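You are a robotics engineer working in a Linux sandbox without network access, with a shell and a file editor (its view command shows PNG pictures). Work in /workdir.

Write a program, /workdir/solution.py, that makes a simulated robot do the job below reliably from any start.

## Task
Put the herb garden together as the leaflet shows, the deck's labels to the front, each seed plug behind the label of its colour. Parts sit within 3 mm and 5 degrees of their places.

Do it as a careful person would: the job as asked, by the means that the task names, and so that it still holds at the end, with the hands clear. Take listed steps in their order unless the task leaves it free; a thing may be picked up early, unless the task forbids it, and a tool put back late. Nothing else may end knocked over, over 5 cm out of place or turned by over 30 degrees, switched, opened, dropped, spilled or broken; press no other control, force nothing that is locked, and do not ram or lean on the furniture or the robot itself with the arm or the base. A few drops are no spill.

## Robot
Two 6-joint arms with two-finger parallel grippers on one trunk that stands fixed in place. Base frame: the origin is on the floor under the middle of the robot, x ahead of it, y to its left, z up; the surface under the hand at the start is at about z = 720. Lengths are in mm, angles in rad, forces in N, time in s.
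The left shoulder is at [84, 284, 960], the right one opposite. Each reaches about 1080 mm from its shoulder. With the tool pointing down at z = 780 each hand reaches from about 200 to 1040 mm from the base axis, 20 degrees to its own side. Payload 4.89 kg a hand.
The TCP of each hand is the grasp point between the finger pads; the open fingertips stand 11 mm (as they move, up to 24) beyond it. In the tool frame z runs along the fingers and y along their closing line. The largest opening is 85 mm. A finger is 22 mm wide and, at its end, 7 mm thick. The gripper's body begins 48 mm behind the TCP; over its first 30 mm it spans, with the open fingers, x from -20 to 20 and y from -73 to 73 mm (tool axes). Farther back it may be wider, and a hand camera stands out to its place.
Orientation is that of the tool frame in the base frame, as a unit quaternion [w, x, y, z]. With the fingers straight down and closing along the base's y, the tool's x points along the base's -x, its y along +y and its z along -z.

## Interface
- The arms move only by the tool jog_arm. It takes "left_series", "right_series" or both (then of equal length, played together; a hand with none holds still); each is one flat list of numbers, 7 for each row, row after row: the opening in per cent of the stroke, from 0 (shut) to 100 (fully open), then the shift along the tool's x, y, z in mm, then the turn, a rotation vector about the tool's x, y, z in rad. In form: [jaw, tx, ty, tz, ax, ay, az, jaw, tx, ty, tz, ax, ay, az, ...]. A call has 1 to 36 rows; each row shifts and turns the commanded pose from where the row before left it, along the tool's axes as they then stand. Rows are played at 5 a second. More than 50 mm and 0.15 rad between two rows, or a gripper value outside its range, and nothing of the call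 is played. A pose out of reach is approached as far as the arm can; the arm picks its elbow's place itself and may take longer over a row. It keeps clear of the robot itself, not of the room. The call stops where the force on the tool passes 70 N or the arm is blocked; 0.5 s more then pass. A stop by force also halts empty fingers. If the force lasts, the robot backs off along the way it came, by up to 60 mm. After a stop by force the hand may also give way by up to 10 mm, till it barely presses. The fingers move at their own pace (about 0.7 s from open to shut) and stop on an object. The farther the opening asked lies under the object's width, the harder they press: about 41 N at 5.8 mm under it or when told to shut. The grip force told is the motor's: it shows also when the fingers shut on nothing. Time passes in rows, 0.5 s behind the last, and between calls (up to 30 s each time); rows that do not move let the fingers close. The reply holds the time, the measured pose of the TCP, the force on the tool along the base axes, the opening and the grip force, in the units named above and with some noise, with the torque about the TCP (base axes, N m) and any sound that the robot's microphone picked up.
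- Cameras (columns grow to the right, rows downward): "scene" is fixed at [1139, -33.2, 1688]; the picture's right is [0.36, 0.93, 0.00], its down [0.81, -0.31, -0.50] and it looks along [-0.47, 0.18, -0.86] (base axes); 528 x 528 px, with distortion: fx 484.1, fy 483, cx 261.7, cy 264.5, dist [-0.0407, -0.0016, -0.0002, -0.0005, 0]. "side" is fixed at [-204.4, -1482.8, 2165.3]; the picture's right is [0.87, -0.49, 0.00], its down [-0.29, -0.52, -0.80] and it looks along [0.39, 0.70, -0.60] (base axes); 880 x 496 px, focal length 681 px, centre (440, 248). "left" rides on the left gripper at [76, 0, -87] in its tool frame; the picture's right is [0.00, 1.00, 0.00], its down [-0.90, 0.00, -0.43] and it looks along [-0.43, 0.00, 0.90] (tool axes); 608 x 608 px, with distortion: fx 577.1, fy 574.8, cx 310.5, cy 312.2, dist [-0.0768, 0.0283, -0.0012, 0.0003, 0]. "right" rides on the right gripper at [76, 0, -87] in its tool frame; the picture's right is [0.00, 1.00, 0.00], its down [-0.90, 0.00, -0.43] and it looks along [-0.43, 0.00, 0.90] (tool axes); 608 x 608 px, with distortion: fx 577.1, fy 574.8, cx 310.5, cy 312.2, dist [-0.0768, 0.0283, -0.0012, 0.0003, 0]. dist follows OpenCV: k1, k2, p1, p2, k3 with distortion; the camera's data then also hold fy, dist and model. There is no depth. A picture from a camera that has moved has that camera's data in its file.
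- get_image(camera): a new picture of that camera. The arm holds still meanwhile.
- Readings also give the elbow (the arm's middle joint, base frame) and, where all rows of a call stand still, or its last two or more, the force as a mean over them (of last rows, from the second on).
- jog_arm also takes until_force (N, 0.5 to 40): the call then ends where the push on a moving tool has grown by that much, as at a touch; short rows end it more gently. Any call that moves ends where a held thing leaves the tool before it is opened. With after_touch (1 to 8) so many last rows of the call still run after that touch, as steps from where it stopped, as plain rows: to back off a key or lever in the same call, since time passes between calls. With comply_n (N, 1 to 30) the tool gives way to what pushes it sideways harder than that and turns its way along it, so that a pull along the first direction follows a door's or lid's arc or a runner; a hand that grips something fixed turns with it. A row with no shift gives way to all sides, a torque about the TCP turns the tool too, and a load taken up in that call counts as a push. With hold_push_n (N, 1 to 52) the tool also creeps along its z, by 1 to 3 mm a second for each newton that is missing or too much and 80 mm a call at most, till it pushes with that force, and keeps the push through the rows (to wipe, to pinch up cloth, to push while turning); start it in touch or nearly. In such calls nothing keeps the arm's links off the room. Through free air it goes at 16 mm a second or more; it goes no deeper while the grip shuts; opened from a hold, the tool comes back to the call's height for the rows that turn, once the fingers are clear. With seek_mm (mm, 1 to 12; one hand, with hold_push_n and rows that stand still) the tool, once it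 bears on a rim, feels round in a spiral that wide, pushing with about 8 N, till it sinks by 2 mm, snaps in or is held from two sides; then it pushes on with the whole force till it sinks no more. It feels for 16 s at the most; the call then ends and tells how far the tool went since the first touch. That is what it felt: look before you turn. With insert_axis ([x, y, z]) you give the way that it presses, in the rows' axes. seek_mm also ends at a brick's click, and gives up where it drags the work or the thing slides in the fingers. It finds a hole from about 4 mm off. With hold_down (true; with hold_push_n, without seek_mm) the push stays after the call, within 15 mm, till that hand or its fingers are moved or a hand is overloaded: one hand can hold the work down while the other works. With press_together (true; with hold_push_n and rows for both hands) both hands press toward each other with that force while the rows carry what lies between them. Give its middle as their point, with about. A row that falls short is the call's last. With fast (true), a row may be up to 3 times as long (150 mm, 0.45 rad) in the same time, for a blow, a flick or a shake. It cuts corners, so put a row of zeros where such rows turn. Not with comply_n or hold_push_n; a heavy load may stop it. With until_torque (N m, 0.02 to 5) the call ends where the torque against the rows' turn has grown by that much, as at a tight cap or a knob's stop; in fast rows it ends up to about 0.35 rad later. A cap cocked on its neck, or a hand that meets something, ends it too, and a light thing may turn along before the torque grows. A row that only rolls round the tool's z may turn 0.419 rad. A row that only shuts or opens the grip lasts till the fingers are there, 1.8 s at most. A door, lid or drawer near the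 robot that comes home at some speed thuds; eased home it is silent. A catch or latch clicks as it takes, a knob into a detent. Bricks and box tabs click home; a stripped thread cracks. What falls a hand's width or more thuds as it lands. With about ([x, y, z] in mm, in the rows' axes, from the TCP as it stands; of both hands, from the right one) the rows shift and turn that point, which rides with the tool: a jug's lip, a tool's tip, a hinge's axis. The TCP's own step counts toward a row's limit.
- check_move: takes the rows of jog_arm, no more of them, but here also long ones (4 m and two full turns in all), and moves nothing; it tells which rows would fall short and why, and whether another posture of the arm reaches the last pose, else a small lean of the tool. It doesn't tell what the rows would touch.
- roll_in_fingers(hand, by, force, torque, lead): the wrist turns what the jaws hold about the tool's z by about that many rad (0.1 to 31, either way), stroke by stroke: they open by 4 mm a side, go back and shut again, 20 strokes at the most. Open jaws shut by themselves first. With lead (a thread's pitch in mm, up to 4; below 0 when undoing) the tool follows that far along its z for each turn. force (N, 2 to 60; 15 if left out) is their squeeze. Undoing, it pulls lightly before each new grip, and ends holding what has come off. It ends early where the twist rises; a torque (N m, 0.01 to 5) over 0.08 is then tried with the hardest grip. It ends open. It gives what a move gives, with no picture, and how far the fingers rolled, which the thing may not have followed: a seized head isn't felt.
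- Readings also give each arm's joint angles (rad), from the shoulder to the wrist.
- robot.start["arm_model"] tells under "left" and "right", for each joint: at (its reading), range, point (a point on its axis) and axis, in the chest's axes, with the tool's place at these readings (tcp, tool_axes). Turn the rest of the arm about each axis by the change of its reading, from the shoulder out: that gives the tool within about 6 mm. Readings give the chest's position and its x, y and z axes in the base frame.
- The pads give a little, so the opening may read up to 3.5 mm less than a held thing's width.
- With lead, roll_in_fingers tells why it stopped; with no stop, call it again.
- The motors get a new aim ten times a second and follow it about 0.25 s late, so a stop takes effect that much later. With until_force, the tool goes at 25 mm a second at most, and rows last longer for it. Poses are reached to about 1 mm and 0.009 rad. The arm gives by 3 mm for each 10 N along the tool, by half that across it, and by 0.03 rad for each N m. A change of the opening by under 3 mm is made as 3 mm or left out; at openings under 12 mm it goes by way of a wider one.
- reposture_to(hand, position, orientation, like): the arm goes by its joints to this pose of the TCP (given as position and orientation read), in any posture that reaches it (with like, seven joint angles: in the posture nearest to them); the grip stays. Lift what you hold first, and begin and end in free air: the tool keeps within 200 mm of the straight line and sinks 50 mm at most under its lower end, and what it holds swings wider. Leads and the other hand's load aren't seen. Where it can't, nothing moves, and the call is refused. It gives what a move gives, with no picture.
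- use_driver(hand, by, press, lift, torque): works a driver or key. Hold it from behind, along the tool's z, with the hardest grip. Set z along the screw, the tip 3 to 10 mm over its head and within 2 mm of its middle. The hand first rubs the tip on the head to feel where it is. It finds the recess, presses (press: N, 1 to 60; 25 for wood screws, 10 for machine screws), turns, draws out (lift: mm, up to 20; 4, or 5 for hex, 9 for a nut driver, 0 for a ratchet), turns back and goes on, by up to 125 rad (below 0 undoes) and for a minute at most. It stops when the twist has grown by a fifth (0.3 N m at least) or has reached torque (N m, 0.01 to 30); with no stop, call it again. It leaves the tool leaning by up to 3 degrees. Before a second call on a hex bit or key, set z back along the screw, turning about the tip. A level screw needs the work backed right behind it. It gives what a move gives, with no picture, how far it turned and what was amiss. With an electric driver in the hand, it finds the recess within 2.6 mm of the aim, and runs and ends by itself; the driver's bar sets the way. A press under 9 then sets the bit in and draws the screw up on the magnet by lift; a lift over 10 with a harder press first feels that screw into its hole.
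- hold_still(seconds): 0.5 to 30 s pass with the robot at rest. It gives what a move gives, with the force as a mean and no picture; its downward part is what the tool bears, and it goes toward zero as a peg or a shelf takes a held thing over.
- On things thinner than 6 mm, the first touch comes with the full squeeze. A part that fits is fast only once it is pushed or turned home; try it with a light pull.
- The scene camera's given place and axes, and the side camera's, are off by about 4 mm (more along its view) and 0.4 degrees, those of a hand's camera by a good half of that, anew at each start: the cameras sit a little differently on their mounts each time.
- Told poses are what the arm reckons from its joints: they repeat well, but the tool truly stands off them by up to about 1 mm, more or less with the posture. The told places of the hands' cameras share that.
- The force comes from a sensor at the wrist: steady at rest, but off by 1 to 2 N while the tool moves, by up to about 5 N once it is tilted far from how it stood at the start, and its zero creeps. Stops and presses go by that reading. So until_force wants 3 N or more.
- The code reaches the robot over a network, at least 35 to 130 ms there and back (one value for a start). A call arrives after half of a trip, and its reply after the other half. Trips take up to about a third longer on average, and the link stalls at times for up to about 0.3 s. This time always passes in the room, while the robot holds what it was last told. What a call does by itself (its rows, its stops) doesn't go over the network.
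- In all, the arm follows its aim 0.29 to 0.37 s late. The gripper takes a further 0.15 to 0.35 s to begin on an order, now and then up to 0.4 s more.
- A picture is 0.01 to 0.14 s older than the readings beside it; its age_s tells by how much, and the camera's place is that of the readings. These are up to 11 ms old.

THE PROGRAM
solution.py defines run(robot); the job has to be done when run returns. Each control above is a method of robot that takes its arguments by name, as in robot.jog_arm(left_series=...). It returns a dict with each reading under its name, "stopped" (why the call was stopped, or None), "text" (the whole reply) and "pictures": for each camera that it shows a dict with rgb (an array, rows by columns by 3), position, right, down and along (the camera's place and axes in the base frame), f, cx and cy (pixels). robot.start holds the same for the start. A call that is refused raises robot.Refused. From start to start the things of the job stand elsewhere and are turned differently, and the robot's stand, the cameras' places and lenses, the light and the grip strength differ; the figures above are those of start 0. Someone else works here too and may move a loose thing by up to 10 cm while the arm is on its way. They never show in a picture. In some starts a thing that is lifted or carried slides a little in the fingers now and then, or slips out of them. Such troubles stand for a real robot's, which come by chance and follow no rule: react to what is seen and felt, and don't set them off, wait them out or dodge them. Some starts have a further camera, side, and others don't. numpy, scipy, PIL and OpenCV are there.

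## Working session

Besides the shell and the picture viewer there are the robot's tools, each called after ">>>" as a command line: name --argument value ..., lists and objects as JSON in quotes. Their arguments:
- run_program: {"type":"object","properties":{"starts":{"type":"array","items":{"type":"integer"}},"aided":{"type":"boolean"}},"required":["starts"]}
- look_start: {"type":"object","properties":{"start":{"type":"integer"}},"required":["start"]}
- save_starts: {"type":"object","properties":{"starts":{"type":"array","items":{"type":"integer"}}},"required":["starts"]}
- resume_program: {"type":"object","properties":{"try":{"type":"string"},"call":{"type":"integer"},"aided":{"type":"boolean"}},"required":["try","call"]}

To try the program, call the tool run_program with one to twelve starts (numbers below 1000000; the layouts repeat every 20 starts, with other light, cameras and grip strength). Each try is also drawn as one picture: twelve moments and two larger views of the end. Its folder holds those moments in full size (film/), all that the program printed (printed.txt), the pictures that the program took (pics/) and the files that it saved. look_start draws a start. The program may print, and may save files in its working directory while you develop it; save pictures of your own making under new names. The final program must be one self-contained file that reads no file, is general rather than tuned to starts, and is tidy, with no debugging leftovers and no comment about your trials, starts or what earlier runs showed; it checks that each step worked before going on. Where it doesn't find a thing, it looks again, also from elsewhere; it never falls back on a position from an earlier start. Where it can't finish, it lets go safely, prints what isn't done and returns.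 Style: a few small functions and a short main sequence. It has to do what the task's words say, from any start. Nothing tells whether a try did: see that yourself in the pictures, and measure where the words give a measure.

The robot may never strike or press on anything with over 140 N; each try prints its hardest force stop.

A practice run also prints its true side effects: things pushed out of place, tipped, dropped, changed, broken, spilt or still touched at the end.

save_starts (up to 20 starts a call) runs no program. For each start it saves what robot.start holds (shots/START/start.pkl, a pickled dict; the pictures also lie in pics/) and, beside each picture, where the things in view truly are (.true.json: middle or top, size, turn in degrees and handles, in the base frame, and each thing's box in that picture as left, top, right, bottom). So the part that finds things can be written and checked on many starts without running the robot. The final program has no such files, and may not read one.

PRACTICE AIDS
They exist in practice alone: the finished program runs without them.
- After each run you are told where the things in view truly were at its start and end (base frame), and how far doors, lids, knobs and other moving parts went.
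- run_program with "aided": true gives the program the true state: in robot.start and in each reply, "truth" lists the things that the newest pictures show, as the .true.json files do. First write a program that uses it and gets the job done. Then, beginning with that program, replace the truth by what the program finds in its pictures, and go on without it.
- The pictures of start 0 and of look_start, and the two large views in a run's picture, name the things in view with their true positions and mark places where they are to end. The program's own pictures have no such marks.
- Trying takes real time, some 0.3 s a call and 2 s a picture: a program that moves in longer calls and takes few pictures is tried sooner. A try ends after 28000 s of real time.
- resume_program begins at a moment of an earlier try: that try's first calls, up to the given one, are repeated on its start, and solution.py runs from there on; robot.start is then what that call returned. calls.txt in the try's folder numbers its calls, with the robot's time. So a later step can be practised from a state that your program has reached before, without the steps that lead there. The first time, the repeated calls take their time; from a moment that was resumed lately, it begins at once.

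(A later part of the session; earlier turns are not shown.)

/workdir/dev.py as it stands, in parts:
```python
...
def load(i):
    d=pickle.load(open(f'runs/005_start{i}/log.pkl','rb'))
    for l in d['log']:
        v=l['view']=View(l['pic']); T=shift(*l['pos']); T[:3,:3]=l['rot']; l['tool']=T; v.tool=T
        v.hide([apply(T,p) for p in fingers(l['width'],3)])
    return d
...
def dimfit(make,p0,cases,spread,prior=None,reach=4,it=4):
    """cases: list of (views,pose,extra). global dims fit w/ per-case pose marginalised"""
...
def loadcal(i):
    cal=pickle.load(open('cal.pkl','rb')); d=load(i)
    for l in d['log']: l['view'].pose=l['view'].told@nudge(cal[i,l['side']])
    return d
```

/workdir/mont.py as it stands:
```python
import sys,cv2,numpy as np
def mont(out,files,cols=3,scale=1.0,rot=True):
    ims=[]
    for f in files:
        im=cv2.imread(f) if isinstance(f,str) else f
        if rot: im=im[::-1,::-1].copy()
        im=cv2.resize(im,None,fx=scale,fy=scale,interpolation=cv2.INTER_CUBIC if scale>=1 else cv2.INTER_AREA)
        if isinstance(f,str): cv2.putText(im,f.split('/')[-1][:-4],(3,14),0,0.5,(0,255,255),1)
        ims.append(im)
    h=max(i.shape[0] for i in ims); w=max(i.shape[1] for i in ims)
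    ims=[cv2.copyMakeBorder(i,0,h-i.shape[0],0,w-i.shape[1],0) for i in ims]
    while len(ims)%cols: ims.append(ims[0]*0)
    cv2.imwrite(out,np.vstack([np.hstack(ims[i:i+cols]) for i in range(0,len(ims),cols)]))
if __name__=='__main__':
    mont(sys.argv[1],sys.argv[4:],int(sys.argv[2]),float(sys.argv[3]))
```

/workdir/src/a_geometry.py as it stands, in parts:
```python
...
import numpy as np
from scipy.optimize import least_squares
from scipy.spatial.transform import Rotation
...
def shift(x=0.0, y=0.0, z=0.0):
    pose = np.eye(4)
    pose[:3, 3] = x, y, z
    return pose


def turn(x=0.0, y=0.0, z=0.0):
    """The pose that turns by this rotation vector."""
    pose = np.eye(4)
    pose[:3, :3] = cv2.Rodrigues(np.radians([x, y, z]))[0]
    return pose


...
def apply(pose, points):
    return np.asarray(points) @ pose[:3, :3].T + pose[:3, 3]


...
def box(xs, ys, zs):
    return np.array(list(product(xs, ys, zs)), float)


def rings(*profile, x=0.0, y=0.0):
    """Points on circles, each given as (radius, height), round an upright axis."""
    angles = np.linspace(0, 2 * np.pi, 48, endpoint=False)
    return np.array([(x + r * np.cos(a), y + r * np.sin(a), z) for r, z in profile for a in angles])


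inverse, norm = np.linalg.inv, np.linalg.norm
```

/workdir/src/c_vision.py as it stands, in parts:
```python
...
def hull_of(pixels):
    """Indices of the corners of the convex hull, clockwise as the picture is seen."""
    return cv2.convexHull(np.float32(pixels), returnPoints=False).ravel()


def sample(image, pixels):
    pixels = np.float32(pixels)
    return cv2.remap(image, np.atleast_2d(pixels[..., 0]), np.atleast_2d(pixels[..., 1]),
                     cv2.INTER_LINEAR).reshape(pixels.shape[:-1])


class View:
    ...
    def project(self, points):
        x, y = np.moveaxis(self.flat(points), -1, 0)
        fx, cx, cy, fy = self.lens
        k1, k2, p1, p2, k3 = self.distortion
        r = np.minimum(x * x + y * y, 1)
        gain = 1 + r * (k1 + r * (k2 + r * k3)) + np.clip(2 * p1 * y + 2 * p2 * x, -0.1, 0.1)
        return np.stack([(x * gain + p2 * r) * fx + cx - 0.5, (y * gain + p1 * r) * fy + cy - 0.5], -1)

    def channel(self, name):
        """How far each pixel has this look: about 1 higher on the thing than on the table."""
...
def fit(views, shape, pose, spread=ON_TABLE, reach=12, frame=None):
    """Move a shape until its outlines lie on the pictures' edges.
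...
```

View /workdir/v/a.png

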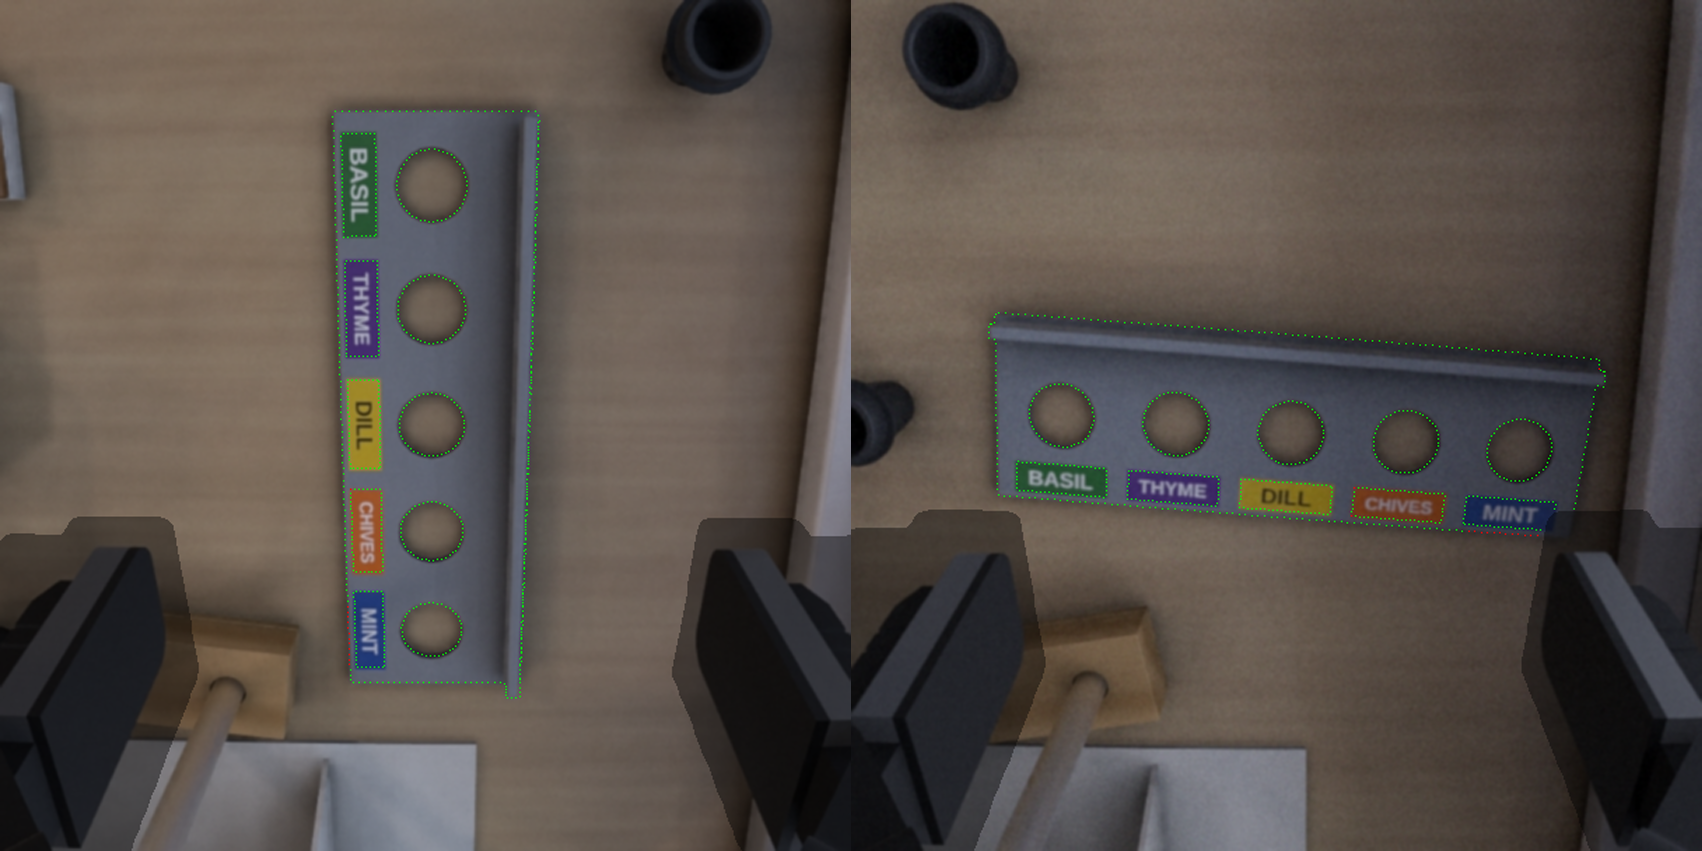

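```bash
cd /workdir
cat > src/b_parts.py <<'EOF'


# ---------------------------------------------------------------- the parts

# Colours are (log red/green, log green/blue): WOOD is the table's, HUES count from it.
WOOD = (0.13, 0.15)
HUES = {"green": (-0.66, 0.27), "purple": (0.19, -0.82), "yellow": (0.03, 0.87),
        "orange": (0.45, 0.45), "blue": (-0.5, -0.72)}
# Other looks, as weights of those two numbers and of the brightness.
LOOKS = {"dark": (0, 0, -1.7), "light": (0, 0, 2.5), "grey": (-3, -3, 0), "warm": (3, 3, 0), "clear": (-11, 0, 0)}

# A shape is a list of convex pieces, each with its look and the pieces that it lies behind.
Piece = namedtuple("Piece", "look points behind", defaults=[()])

ROW = dict(zip(HUES, (-112, -56, 0, 56, 112)))
SOCKETS = (-162, 162)

TANK = [Piece("dark", rings((8.2, 70), x=x)) for x in SOCKETS] + [
    Piece("grey", np.vstack([rings((7, 0), (10, 4), (10, 68.5), (9, 70), x=x, y=y)
                             for x in (-170, 170) for y in (-40, 40)]))]
DECK = [Piece("grey", box((-139, 139), (37, 43), (4, 26)), [1]),
        Piece("grey", box((-144, 144), (-45.5, 45.5), (0, 4)), [0]),
        *(Piece("warm", rings((16, 4), x=x, y=-2), [0]) for x in ROW.values()),
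        *(Piece(hue, box((x - 22.6, x + 22.6), (-42.3, -27.1), (4.3,)), [0]) for hue, x in ROW.items())]
POT = [Piece("dark", rings((17.3, 37.5), (17.3, 49), (16.3, 50)), [1, 2]),
       Piece("dark", rings((20.5, 35), (20.5, 37.5)), [0, 2]),
       Piece("dark", rings((12, 0), (15.4, 30), (15.4, 35)), [0, 1])]
DOME = [Piece("clear", rings((21, 0), (21, 27), (19.5, 31), (15, 33)))]
POST = [Piece("grey", rings((6.5, 0), (8, 1.5), (8, 163.5), (6.5, 165)))]
STAND = [Piece("warm", box((-60, 60), (-22, 22), (0, 30)))]
LAMP = [Piece("grey", rings((7, 18))), Piece("warm", box((-180, 180), (-25, 25), (15, 18))),
        Piece(None, box((-180, 180), (-25, 25), (0, 15)))]


def plug_shape(hue):
    return [Piece(hue, rings((12.5, 35), (12.5, 44))), Piece("dark", rings((10.5, 0), (12.5, 20), (12.5, 35)), [0])]


def tip(width):
    """How far the fingertips stand beyond the TCP at this opening."""
    return np.sqrt(57.15 ** 2 - (width / 2 - 6) ** 2) - 32.7


def finger_boxes(width, margin=0.0):
    """Pad, finger and knuckle of both sides, in the tool frame."""
    half, end = width / 2, tip(width)
    return [box((-x - margin, x + margin), (side * (half + inner - margin), side * (half + outer + margin)),
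                (end - low + margin, end - high))
            for side in (-1, 1)
            for x, inner, outer, low, high in ((11, 0, 7, 0, 38), (11, 5, 14.5, 6, 45), (15, 5, 34, 42, 60))]


def pad_shape(width):
    end, covers = tip(width), finger_boxes(width, 1)
    profile = ((6.6, end), (9.5, end - 1.3), (10.8, end - 4.2), (10.8, end - 37.2))
    pads = [np.vstack([box((-x, x), (side * width / 2, side * (width / 2 + 7.15)), (z,)) for x, z in profile])
            for side in (-1, 1)]
    return [Piece("dark", pad, [2, 3, 4, 5]) for pad in pads] + [Piece(None, covers[i]) for i in (1, 2, 4, 5)]
EOF
sed -i 's/fingers(l/finger_boxes(l/' dev.py
cat >> src/c_vision.py <<'EOF'


def slopes(views, look, grid, cell):
    """The edges of a look on a level grid, as complex numbers of size 1 at most, and where it is seen."""
    total, weight = np.zeros(grid.shape[:2], complex), np.zeros(grid.shape[:2])
    for view in views:
        pixels = view.project(grid)
        seen = cv2.erode(np.uint8(sample(view.clear, pixels) > 0.99), np.ones((5, 5)))
        image = cv2.blur(sample(cv2.blur(view.channel(look), (3, 3)), pixels), (3, 3))
        slope = (cv2.Sobel(image, -1, 0, 1) + 1j * cv2.Sobel(image, -1, 1, 0)) / 2
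        total += seen * slope / np.maximum(abs(slope), 0.6)
        weight += seen
    return total / np.maximum(weight, 1), np.float32(weight > 0)


def level_grid(area, cell, height):
    (x0, x1), (y0, y1) = area
    x, y = np.meshgrid(np.arange(x0, x1, cell), np.arange(y0, y1, cell), indexing="ij")
    return np.stack([x, y, np.full(x.shape, height)], -1)


def footprint(points, gap):
    """Points round a convex piece as seen from above, as complex numbers."""
    corners = points[hull_of(points[:, :2]), :2] @ [1, 1j]
    corners = np.r_[corners, corners[0]]
    way = np.r_[0, np.cumsum(abs(np.diff(corners)))]
    return np.interp(np.linspace(0, way[-1], int(way[-1] / gap) + 4, endpoint=False), way, corners)


def guesses(views, shape, rest, yaws, area, count):
    """Likely poses of a shape in an area, found by sliding its outline from above over the pictures."""
    pieces = [(piece.look, apply(rest, piece.points)) for piece in shape if piece.look]
    size = max(norm(points[:, :2], axis=1).max() for _, points in pieces)
    cell = max(2.5, size / 40)
    half = int(size / cell) + 2
    layers = []
    maps = {}
    for look, points in pieces:
        height = round((points[:, 2].max() + points[:, 2].mean()) / 8) * 4
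        if (look, height) not in maps:
            maps[look, height] = slopes(views, look, level_grid(area, cell, height), cell)
        layers.append(((look, height), footprint(points, cell / 2)))
    best, best_yaw = -1.0, 0.0
    for yaw in yaws:
        match, shown = 0.0, 0.0
        for key, (slope, seen) in maps.items():
            kernel = np.zeros((2 * half + 1,) * 2, complex)
            for ring in (ring * np.exp(1j * np.radians(yaw)) for name, ring in layers if name == key):
                inward = 1j * (np.roll(ring, -1) - np.roll(ring, 1))
                np.add.at(kernel, tuple(np.int32(np.round([ring.real / cell, ring.imag / cell])) + half), inward)
            match = match + fftconvolve(slope, kernel[::-1, ::-1].conj(), "same").real
            shown = shown + cv2.filter2D(seen, -1, abs(kernel)) + 0.3 * abs(kernel).sum()
        best, best_yaw = np.maximum(best, match / shown), np.where(match / shown > best, yaw, best_yaw)
    peaks = np.argwhere((best == cv2.dilate(best, np.ones((11, 11)))) & (best > 0.08))
    grid = level_grid(area, cell, 0)
    return [shift(*grid[i, j]) @ turn(z=best_yaw[i, j]) @ rest
            for i, j in sorted(peaks, key=lambda peak: -best[tuple(peak)])[:count]]
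EOF
sed -i 's/^from scipy.optimize import least_squares/from scipy.signal import fftconvolve/' src/a_geometry.py
cat > t6.py <<'EOF'
from dev import *
AREA=((180,1050),(-720,820)); UP=shift(z=720)
K={'tank':(TANK,range(0,180,4),3),'deck':(DECK,range(0,360,5),3),'lamp':(LAMP,range(0,180,4),3),'stand':(STAND,range(0,180,10),4),'post':(POST,[0],5),'pot':(POT,[0],8),'dome':(DOME,[0],12),**{h:(plug_shape(h),[0],2) for h in HUES}}
R={}
for i in range(10):
    d=loadcal(i); vs=[l['view'] for l in d['log'] if l['tag']=='survey']; s=f'{i}'
    for k,(sh,yaws,n) in K.items():
        t=time.time(); G=guesses(vs,sh,UP,yaws,AREA,n); t1=time.time()
        F=[fit(vs,sh,g,(30,30,0,0,0,20*(len(yaws)>1))) for g in G]; R[i,k]=F
        s+=f' {k} '+','.join('%d'%(f.score*100) for f in F)
        if i==0: s+=f'({t1-t:.1f}+{time.time()-t1:.1f}s)'
    print(s,flush=True)
pickle.dump({k:[tuple(f) for f in F] for k,F in R.items()},open('det.pkl','wb'))
EOF
time python3 t6.py
```

```text
0 tank 98,48,39(0.9+0.2s) deck 98,47,45(8.8+0.6s) lamp 88,66,44(0.7+0.2s) stand 37,55,26,37(0.5+0.2s) post 19,17,31,6,12(0.1+0.2s) pot 98,80,97,97,97,24,18,25(0.3+0.6s) dome 47,57,43,39,52,51,51,48,33,38,36,33(0.2+0.4s) green 91,36(0.2+0.1s) purple 99,36(0.2+0.1s) yellow 36,75(0.2+0.1s) orange 26,39(0.2+0.1s) blue 98,31(0.2+0.1s)
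1 tank 98,81,70 deck 98,48,52 lamp 98,96,64 stand 34,38,36,32 post 43,53,6,4,15 pot 100,98,95,97,99,23,23,28 dome 66,44,32,29,28,47,33,52,45,53,36,19 green 99,38 purple 86,38 yellow 38,39 orange 38,39 blue 99,39
2 tank 93,92,49 deck 98,30,28 lamp 88,30,44 stand 79,68,65,56 post 29,41,22,23,7 pot 99,95,98,93,89,41,23,23 dome 62,59,38,37,36,36,34,25,60,32,27,43 green 81,33 purple 81,33 yellow 33,22 orange 78,22 blue 37,32
3 tank 97,59,57 deck 97,73,48 lamp 95,48,46 stand 60,44,39,46 post 16,28,11,8,9 pot 90,100,93,93,94,27,30,21 dome 61,45,33,54,39,50,58,32,72,46,33,43 green 92,26 purple 99,26 yellow 26,38 orange 24,25 blue 86,37
4 tank 97,77,58 deck 97,47,44 lamp 98,76,63 stand 44,45,43,31 post 22,24,6,8,11 pot 98,89,99,91,86,20,29,31 dome 54,38,38,66,50,48,39,40,54,55,27,36 green 96,28 purple 91,29 yellow 28,33 orange 79,26 blue 85,34
5 tank 84,62,54 deck 95,48,16 lamp 94,68,70 stand 47,57,50,32 post 27,5,7,8,30 pot 60,80,69,90,79,23,30,32 dome 62,45,49,40,50,28,49,57,51,37,37,14 green 97,33 purple 96,33 yellow 33,30 orange 33,82 blue 92,39
6 tank 85,47,48 deck 95,47,50 lamp 80,48,63 stand 56,45,49,36 post 24,9,7,8,10 pot 95,96,94,97,92,16,29,25 dome 50,46,54,45,44,36,37,41,35,49,28,40 green 93,45 purple 99,39 yellow 75,39 orange 80,37 blue 96,38
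7 tank 84,56,6 deck 97,34,31 lamp 100,71,61 stand 25,70,33,56 post 0,9,11,10,18 pot 86,94,96,82,85,27,27,27 dome 66,47,54,36,36,38,33,46,44,47,49,47 green 93,22 purple 91,24 yellow 22,29 orange 82,22 blue 94,39
8 tank 94,72,0 deck 97,43,47 lamp 90,66,65 stand 48,47,38,47 post 19,19,21,0,6 pot 94,99,99,91,95,22,26,25 dome 49,55,29,45,59,48,30,50,30,36,31,21 green 97,25 purple 97,25 yellow 25,30 orange 63,39 blue 98,32
9 tank 98,36,87 deck 96,33,45 lamp 95,54,21 stand 66,43,54,49 post 16,14,27,14,41 pot 96,97,98,100,100,26,26,40 dome 42,53,30,32,44,40,50,50,47,57,34,24 green 96,31 purple 99,31 yellow 31,34 orange 79,29 blue 95,32
real	2m13.637s
user	2m12.105s
sys	0m2.911s
```

```bash
cd /workdir && ls -la . src runs v | head -120
```

```text
.:
total 168
drwxr-xr-x  8 agent agent  4096 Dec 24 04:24 .
drwxr-xr-x 22 root  root   4096 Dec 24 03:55 ..
-rw-r--r--  1 agent agent  1813 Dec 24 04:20 cal.pkl
-rw-r--r--  1 agent agent  2253 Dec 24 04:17 cam0.py
-rw-r--r--  1 agent agent 84708 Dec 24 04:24 det.pkl
-rw-r--r--  1 agent agent  3010 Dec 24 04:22 dev.py
-rw-r--r--  1 agent agent  2113 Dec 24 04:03 lib0.py
-rw-r--r--  1 agent agent   804 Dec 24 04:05 mont.py
drwxr-xr-x  2 agent agent  4096 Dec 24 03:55 pics
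drwxr-xr-x 15 agent agent  4096 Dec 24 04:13 runs
drwxr-xr-x 22 agent agent  4096 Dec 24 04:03 shots
-rw-r--r--  1 agent agent  3756 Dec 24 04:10 solution.py
drwxr-xr-x  2 agent agent  4096 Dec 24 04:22 src
drwxr-xr-x  3 agent agent  4096 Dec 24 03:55 start0
-rw-r--r--  1 agent agent   829 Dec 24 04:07 t1.py
-rw-r--r--  1 agent agent  1310 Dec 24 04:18 t2.py
-rw-r--r--  1 agent agent  1231 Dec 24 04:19 t3.py
-rw-r--r--  1 agent agent  1736 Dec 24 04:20 t4.py
-rw-r--r--  1 agent agent  1662 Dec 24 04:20 t5.py
-rw-r--r--  1 agent agent   811 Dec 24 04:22 t6.py
drwxr-xr-x  2 agent agent  4096 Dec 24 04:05 v

runs:
total 60
drwxr-xr-x 15 agent agent 4096 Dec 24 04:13 .
drwxr-xr-x  8 agent agent 4096 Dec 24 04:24 ..
drwxr-xr-x  4 agent agent 4096 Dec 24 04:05 002_start0
drwxr-xr-x  3 agent agent 4096 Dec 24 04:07 003_start12
drwxr-xr-x  4 agent agent 4096 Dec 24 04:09 004_start0
drwxr-xr-x  4 agent agent 4096 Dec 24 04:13 005_start0
drwxr-xr-x  4 agent agent 4096 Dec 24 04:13 005_start1
drwxr-xr-x  4 agent agent 4096 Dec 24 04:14 005_start2
drwxr-xr-x  4 agent agent 4096 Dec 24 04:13 005_start3
drwxr-xr-x  4 agent agent 4096 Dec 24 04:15 005_start4
drwxr-xr-x  4 agent agent 4096 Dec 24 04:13 005_start5
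drwxr-xr-x  4 agent agent 4096 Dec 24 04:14 005_start6
drwxr-xr-x  4 agent agent 4096 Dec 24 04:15 005_start7
drwxr-xr-x  4 agent agent 4096 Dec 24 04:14 005_start8
drwxr-xr-x  4 agent agent 4096 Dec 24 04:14 005_start9

src:
total 28
drwxr-xr-x 2 agent agent  4096 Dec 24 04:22 .
drwxr-xr-x 8 agent agent  4096 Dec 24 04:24 ..
-rw-r--r-- 1 agent agent  1540 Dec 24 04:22 a_geometry.py
-rw-r--r-- 1 agent agent  2999 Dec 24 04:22 b_parts.py
-rw-r--r-- 1 agent agent 10761 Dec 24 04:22 c_vision.py

v:
total 20392
drwxr-xr-x 2 agent agent    4096 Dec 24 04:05 .
drwxr-xr-x 8 agent agent    4096 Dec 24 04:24 ..
-rw-r--r-- 1 agent agent 1347302 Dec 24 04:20 a.png
-rw-r--r-- 1 agent agent 2513827 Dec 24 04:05 b.png
-rw-r--r-- 1 agent agent 3271405 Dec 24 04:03 sc0.png
-rw-r--r-- 1 agent agent 3507326 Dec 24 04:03 sc1.png
-rw-r--r-- 1 agent agent 3332766 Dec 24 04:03 sc2.png
-rw-r--r-- 1 agent agent 3603618 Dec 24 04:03 sc3.png
-rw-r--r-- 1 agent agent 3285238 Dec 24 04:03 sc4.png
```

```bash
cd /workdir && cat src/a_geometry.py src/b_parts.py src/c_vision.py
```

```text
"""Put the herb garden together: deck, pots, plugs, domes, posts, lamp.

Lengths are in mm, angles in degrees, and a pose is a 4 x 4 matrix in the base frame.
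"""
from collections import namedtuple
from itertools import product

import cv2
import numpy as np
from scipy.signal import fftconvolve
from scipy.spatial.transform import Rotation

TABLE = 720.0


# ---------------------------------------------------------------- geometry

def shift(x=0.0, y=0.0, z=0.0):
    pose = np.eye(4)
    pose[:3, 3] = x, y, z
    return pose


def turn(x=0.0, y=0.0, z=0.0):
    """The pose that turns by this rotation vector."""
    pose = np.eye(4)
    pose[:3, :3] = cv2.Rodrigues(np.radians([x, y, z]))[0]
    return pose


def nudge(step):
    """The pose of three shifts and three turns."""
    return shift(*step[:3]) @ turn(*step[3:])


def apply(pose, points):
    return np.asarray(points) @ pose[:3, :3].T + pose[:3, 3]


def place_of(pose):
    return pose[:3, 3].copy()


def yaw_of(pose):
    return np.degrees(np.arctan2(pose[1, 0], pose[0, 0]))


def wrap(angle, period=360):
    return (angle + period / 2) % period - period / 2


def box(xs, ys, zs):
    return np.array(list(product(xs, ys, zs)), float)


def rings(*profile, x=0.0, y=0.0):
    """Points on circles, each given as (radius, height), round an upright axis."""
    angles = np.linspace(0, 2 * np.pi, 48, endpoint=False)
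    return np.array([(x + r * np.cos(a), y + r * np.sin(a), z) for r, z in profile for a in angles])


inverse, norm = np.linalg.inv, np.linalg.norm


# ---------------------------------------------------------------- the parts

# Colours are (log red/green, log green/blue): WOOD is the table's, HUES count from it.
WOOD = (0.13, 0.15)
HUES = {"green": (-0.66, 0.27), "purple": (0.19, -0.82), "yellow": (0.03, 0.87),
        "orange": (0.45, 0.45), "blue": (-0.5, -0.72)}
# Other looks, as weights of those two numbers and of the brightness.
LOOKS = {"dark": (0, 0, -1.7), "light": (0, 0, 2.5), "grey": (-3, -3, 0), "warm": (3, 3, 0), "clear": (-11, 0, 0)}

# A shape is a list of convex pieces, each with its look and the pieces that it lies behind.
Piece = namedtuple("Piece", "look points behind", defaults=[()])

ROW = dict(zip(HUES, (-112, -56, 0, 56, 112)))
SOCKETS = (-162, 162)

TANK = [Piece("dark", rings((8.2, 70), x=x)) for x in SOCKETS] + [
    Piece("grey", np.vstack([rings((7, 0), (10, 4), (10, 68.5), (9, 70), x=x, y=y)
                             for x in (-170, 170) for y in (-40, 40)]))]
DECK = [Piece("grey", box((-139, 139), (37, 43), (4, 26)), [1]),
        Piece("grey", box((-144, 144), (-45.5, 45.5), (0, 4)), [0]),
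        *(Piece("warm", rings((16, 4), x=x, y=-2), [0]) for x in ROW.values()),
        *(Piece(hue, box((x - 22.6, x + 22.6), (-42.3, -27.1), (4.3,)), [0]) for hue, x in ROW.items())]
POT = [Piece("dark", rings((17.3, 37.5), (17.3, 49), (16.3, 50)), [1, 2]),
       Piece("dark", rings((20.5, 35), (20.5, 37.5)), [0, 2]),
       Piece("dark", rings((12, 0), (15.4, 30), (15.4, 35)), [0, 1])]
DOME = [Piece("clear", rings((21, 0), (21, 27), (19.5, 31), (15, 33)))]
POST = [Piece("grey", rings((6.5, 0), (8, 1.5), (8, 163.5), (6.5, 165)))]
STAND = [Piece("warm", box((-60, 60), (-22, 22), (0, 30)))]
LAMP = [Piece("grey", rings((7, 18))), Piece("warm", box((-180, 180), (-25, 25), (15, 18))),
        Piece(None, box((-180, 180), (-25, 25), (0, 15)))]


def plug_shape(hue):
    return [Piece(hue, rings((12.5, 35), (12.5, 44))), Piece("dark", rings((10.5, 0), (12.5, 20), (12.5, 35)), [0])]


def tip(width):
    """How far the fingertips stand beyond the TCP at this opening."""
    return np.sqrt(57.15 ** 2 - (width / 2 - 6) ** 2) - 32.7


def finger_boxes(width, margin=0.0):
    """Pad, finger and knuckle of both sides, in the tool frame."""
    half, end = width / 2, tip(width)
    return [box((-x - margin, x + margin), (side * (half + inner - margin), side * (half + outer + margin)),
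                (end - low + margin, end - high))
            for side in (-1, 1)
            for x, inner, outer, low, high in ((11, 0, 7, 0, 38), (11, 5, 14.5, 6, 45), (15, 5, 34, 42, 60))]


def pad_shape(width):
    end, covers = tip(width), finger_boxes(width, 1)
    profile = ((6.6, end), (9.5, end - 1.3), (10.8, end - 4.2), (10.8, end - 37.2))
    pads = [np.vstack([box((-x, x), (side * width / 2, side * (width / 2 + 7.15)), (z,)) for x, z in profile])
            for side in (-1, 1)]
    return [Piece("dark", pad, [2, 3, 4, 5]) for pad in pads] + [Piece(None, covers[i]) for i in (1, 2, 4, 5)]


# ---------------------------------------------------------------- pictures

def hull_of(pixels):
    """Indices of the corners of the convex hull, clockwise as the picture is seen."""
    return cv2.convexHull(np.float32(pixels), returnPoints=False).ravel()


def sample(image, pixels):
    pixels = np.float32(pixels)
    return cv2.remap(image, np.atleast_2d(pixels[..., 0]), np.atleast_2d(pixels[..., 1]),
                     cv2.INTER_LINEAR).reshape(pixels.shape[:-1])


class View:
    """A picture of a hand camera, with the pose of that camera."""

    def __init__(self, picture):
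        self.lens = [picture[key] for key in ("f", "cx", "cy")] + [picture.get("fy", picture["f"])]
        self.distortion = picture.get("dist", np.zeros(5))
        axes = np.array([picture[key] for key in ("right", "down", "along")]).T
        self.told = shift(*picture["position"])
        self.told[:3, :3] = Rotation.from_matrix(axes).as_matrix()
        self.pose = self.told
        self.rgb = cv2.GaussianBlur(np.float32(picture["rgb"]), (0, 0), 0.8)
        self.clear = np.ones(self.rgb.shape[:2], np.float32)
        self.channels = {}

    def flat(self, points):
        """Where points lie in the plane one unit before the lens."""
        local = apply(inverse(self.pose), points)
        return local[..., :2] / np.maximum(local[..., 2:], 5)

    def project(self, points):
        x, y = np.moveaxis(self.flat(points), -1, 0)
        fx, cx, cy, fy = self.lens
        k1, k2, p1, p2, k3 = self.distortion
        r = np.minimum(x * x + y * y, 1)
        gain = 1 + r * (k1 + r * (k2 + r * k3)) + np.clip(2 * p1 * y + 2 * p2 * x, -0.1, 0.1)
        return np.stack([(x * gain + p2 * r) * fx + cx - 0.5, (y * gain + p1 * r) * fy + cy - 0.5], -1)

    def channel(self, name):
        """How far each pixel has this look: about 1 higher on the thing than on the table."""
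        if name not in self.channels:
            red, green, blue = np.moveaxis(np.log(self.rgb + 8), -1, 0)
            a, b = red - green - WOOD[0], green - blue - WOOD[1]
            if name in HUES:
                hue = (a + 1j * b) / complex(*HUES[name])
                image = np.clip(hue.real, 0, 1.2) * np.clip(2.5 - 6 * abs(np.angle(hue)), 0, 1)
            else:
                ka, kb, klight = LOOKS[name]
                image = ka * a + kb * b + klight * np.log(self.rgb.mean(-1) / self.rgb.mean() + 0.4)
            self.channels[name] = np.float32(image)
        return self.channels[name]

    def outline(self, points, gap=3):
        """Points along the outline of a convex piece, and the outward normals in the picture."""
        corners = points[hull_of(self.flat(points) * 1000)]
        corners = np.vstack([corners, corners[:1]])
        way = np.r_[0, np.cumsum(norm(np.diff(corners, axis=0), axis=1))]
        pixel = norm(corners - place_of(self.pose), axis=1).min() / self.lens[0]
        count = int(np.clip(way[-1] / pixel / gap, 16, 240))
        at = (np.arange(count) + 0.5) * way[-1] / count
        here, behind, ahead = (np.stack([np.interp(at + d, way, c) for c in corners.T], 1) for d in (0, -0.2, 0.2))
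        normals = (self.project(ahead) - self.project(behind)) @ [[0, -1], [1, 0]]
        return here, normals / (norm(normals, axis=1, keepdims=True) + 1e-9)

    def silhouette(self, pieces, grow=0):
        """The pixels that these convex pieces cover."""
        mask = np.zeros(self.clear.shape, np.uint8)
        for points in pieces:
            polygon = np.int32(np.clip(self.project(self.outline(points, 8)[0]), -9000, 9000).round())
            cv2.fillPoly(mask, [polygon], 1)
        disc = cv2.getStructuringElement(cv2.MORPH_ELLIPSE, (2 * abs(grow) + 1,) * 2)
        return np.float32(cv2.dilate(mask, disc) if grow > 0 else cv2.erode(mask, disc))

    def hide(self, pieces, grow=5):
        self.clear = self.clear * (1 - self.silhouette(pieces, grow))


Edges = namedtuple("Edges", "points pixels normals strength piece")


def find_edges(view, shape, pose, reach):
    """Follow the outlines of a shape and take the best edge within reach of each point."""
    placed = [apply(pose, piece.points) for piece in shape]
    offsets = np.arange(-reach - 3, reach + 4)
    found = []
    for index, piece in enumerate(shape):
        if piece.look is None:
            continue
        points, normals = view.outline(placed[index])
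        pixels = view.project(points)
        lines = pixels[:, None] + offsets[:, None] * normals[:, None]
        clear = sample(view.clear, lines) > 0.99
        keep = clear[:, reach:reach + 7].all(1)
        if piece.behind and keep.any():
            keep &= sample(view.silhouette([placed[i] for i in piece.behind]), pixels + 2 * normals) < 0.5
        along = normals[:, None] @ [[0, 1], [-1, 0]]
        profile = sum(sample(view.channel(piece.look), lines + d * along) for d in (-1, 0, 1)) / 3
        step = (profile[:, :-4] + profile[:, 1:-3] - profile[:, 3:-1] - profile[:, 4:]) / 1.5
        before, here, after = step[:, :-2], step[:, 1:-1], step[:, 2:]
        peaks = (here >= before) & (here > after) & clear[:, :-6] & clear[:, 6:]
        merit = peaks * np.clip(here, 0, 0.6) * (1 - 0.5 * abs(offsets[3:-3]) / reach)
        best = np.arange(len(points)), merit.argmax(1)
        bend = np.maximum(2 * here[best] - before[best] - after[best], 1e-6)
        offset = offsets[3:-3][best[1]] + np.clip((after[best] - before[best]) / bend / 2, -0.5, 0.5)
        columns = (apply(inverse(pose), points), pixels + offset[:, None] * normals, normals,
                   np.clip((here * peaks)[best] / 0.15 - 1, 0, 1), np.full(len(points), index))
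        found.append([column[keep] for column in columns])
    return Edges(*map(np.concatenate, zip(*found)))


def misfit(view, edges, pose):
    """By how many pixels the outline of a shape at this pose misses each edge."""
    return ((view.project(apply(pose, edges.points)) - edges.pixels) * edges.normals).sum(1)


def solve(errors, weights, spread, scale, start):
    """Robust least squares over the unknowns whose spread is not zero."""
    spread, unknown = np.array(spread, float), np.array(start, float)
    free = np.flatnonzero(spread)
    for _ in range(4):
        error = errors(unknown)
        slope = np.array([errors(unknown + 0.01 * unit) - error for unit in np.eye(len(spread))[free]]) / 0.01
        weighted = slope * weights / (1 + (error / scale) ** 2) ** 2 / 4
        prior = spread[free] ** -2.0
        unknown[free] -= np.linalg.solve(weighted @ slope.T + np.diag(prior), weighted @ error + prior * unknown[free])
    return unknown


Fit = namedtuple("Fit", "pose score count")
ON_TABLE = (30, 30, 0, 0, 0, 20)


def fit(views, shape, pose, spread=ON_TABLE, reach=12, frame=None):
    """Move a shape until its outlines lie on the pictures' edges.

    spread tells how far it may shift along and turn about the axes of frame.
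    The score is the share of the visible outline that an edge bears out.
    """
    frame = shift(*place_of(pose)) if frame is None else frame
    local = inverse(frame) @ pose
    step = np.zeros(6)

    def errors(step):
        moved = frame @ nudge(step) @ local
        return np.concatenate([misfit(view, edge, moved) for view, edge in zip(views, edges)])

    for span in (reach, reach, max(reach // 2, 3), 3):
        edges = [find_edges(view, shape, frame @ nudge(step) @ local, span) for view in views]
        strength = np.concatenate([edge.strength for edge in edges] + [[]])
        if strength.sum() < 8:
            return Fit(pose, 0.0, len(strength))
        step = solve(errors, strength, spread, 0.6 * span, step)
    return Fit(frame @ nudge(step) @ local, float(np.mean(strength * (abs(errors(step)) < 2))), len(strength))


def slopes(views, look, grid, cell):
    """The edges of a look on a level grid, as complex numbers of size 1 at most, and where it is seen."""
    total, weight = np.zeros(grid.shape[:2], complex), np.zeros(grid.shape[:2])
    for view in views:
        pixels = view.project(grid)
        seen = cv2.erode(np.uint8(sample(view.clear, pixels) > 0.99), np.ones((5, 5)))
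        image = cv2.blur(sample(cv2.blur(view.channel(look), (3, 3)), pixels), (3, 3))
        slope = (cv2.Sobel(image, -1, 0, 1) + 1j * cv2.Sobel(image, -1, 1, 0)) / 2
        total += seen * slope / np.maximum(abs(slope), 0.6)
        weight += seen
    return total / np.maximum(weight, 1), np.float32(weight > 0)


def level_grid(area, cell, height):
    (x0, x1), (y0, y1) = area
    x, y = np.meshgrid(np.arange(x0, x1, cell), np.arange(y0, y1, cell), indexing="ij")
    return np.stack([x, y, np.full(x.shape, height)], -1)


def footprint(points, gap):
    """Points round a convex piece as seen from above, as complex numbers."""
    corners = points[hull_of(points[:, :2]), :2] @ [1, 1j]
    corners = np.r_[corners, corners[0]]
    way = np.r_[0, np.cumsum(abs(np.diff(corners)))]
    return np.interp(np.linspace(0, way[-1], int(way[-1] / gap) + 4, endpoint=False), way, corners)


def guesses(views, shape, rest, yaws, area, count):
    """Likely poses of a shape in an area, found by sliding its outline from above over the pictures."""
    pieces = [(piece.look, apply(rest, piece.points)) for piece in shape if piece.look]
    size = max(norm(points[:, :2], axis=1).max() for _, points in pieces)
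    cell = max(2.5, size / 40)
    half = int(size / cell) + 2
    layers = []
    maps = {}
    for look, points in pieces:
        height = round((points[:, 2].max() + points[:, 2].mean()) / 8) * 4
        if (look, height) not in maps:
            maps[look, height] = slopes(views, look, level_grid(area, cell, height), cell)
        layers.append(((look, height), footprint(points, cell / 2)))
    best, best_yaw = -1.0, 0.0
    for yaw in yaws:
        match, shown = 0.0, 0.0
        for key, (slope, seen) in maps.items():
            kernel = np.zeros((2 * half + 1,) * 2, complex)
            for ring in (ring * np.exp(1j * np.radians(yaw)) for name, ring in layers if name == key):
                inward = 1j * (np.roll(ring, -1) - np.roll(ring, 1))
                np.add.at(kernel, tuple(np.int32(np.round([ring.real / cell, ring.imag / cell])) + half), inward)
            match = match + fftconvolve(slope, kernel[::-1, ::-1].conj(), "same").real
            shown = shown + cv2.filter2D(seen, -1, abs(kernel)) + 0.3 * abs(kernel).sum()
        best, best_yaw = np.maximum(best, match / shown), np.where(match / shown > best, yaw, best_yaw)
    peaks = np.argwhere((best == cv2.dilate(best, np.ones((11, 11)))) & (best > 0.08))
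    grid = level_grid(area, cell, 0)
    return [shift(*grid[i, j]) @ turn(z=best_yaw[i, j]) @ rest
            for i, j in sorted(peaks, key=lambda peak: -best[tuple(peak)])[:count]]
```

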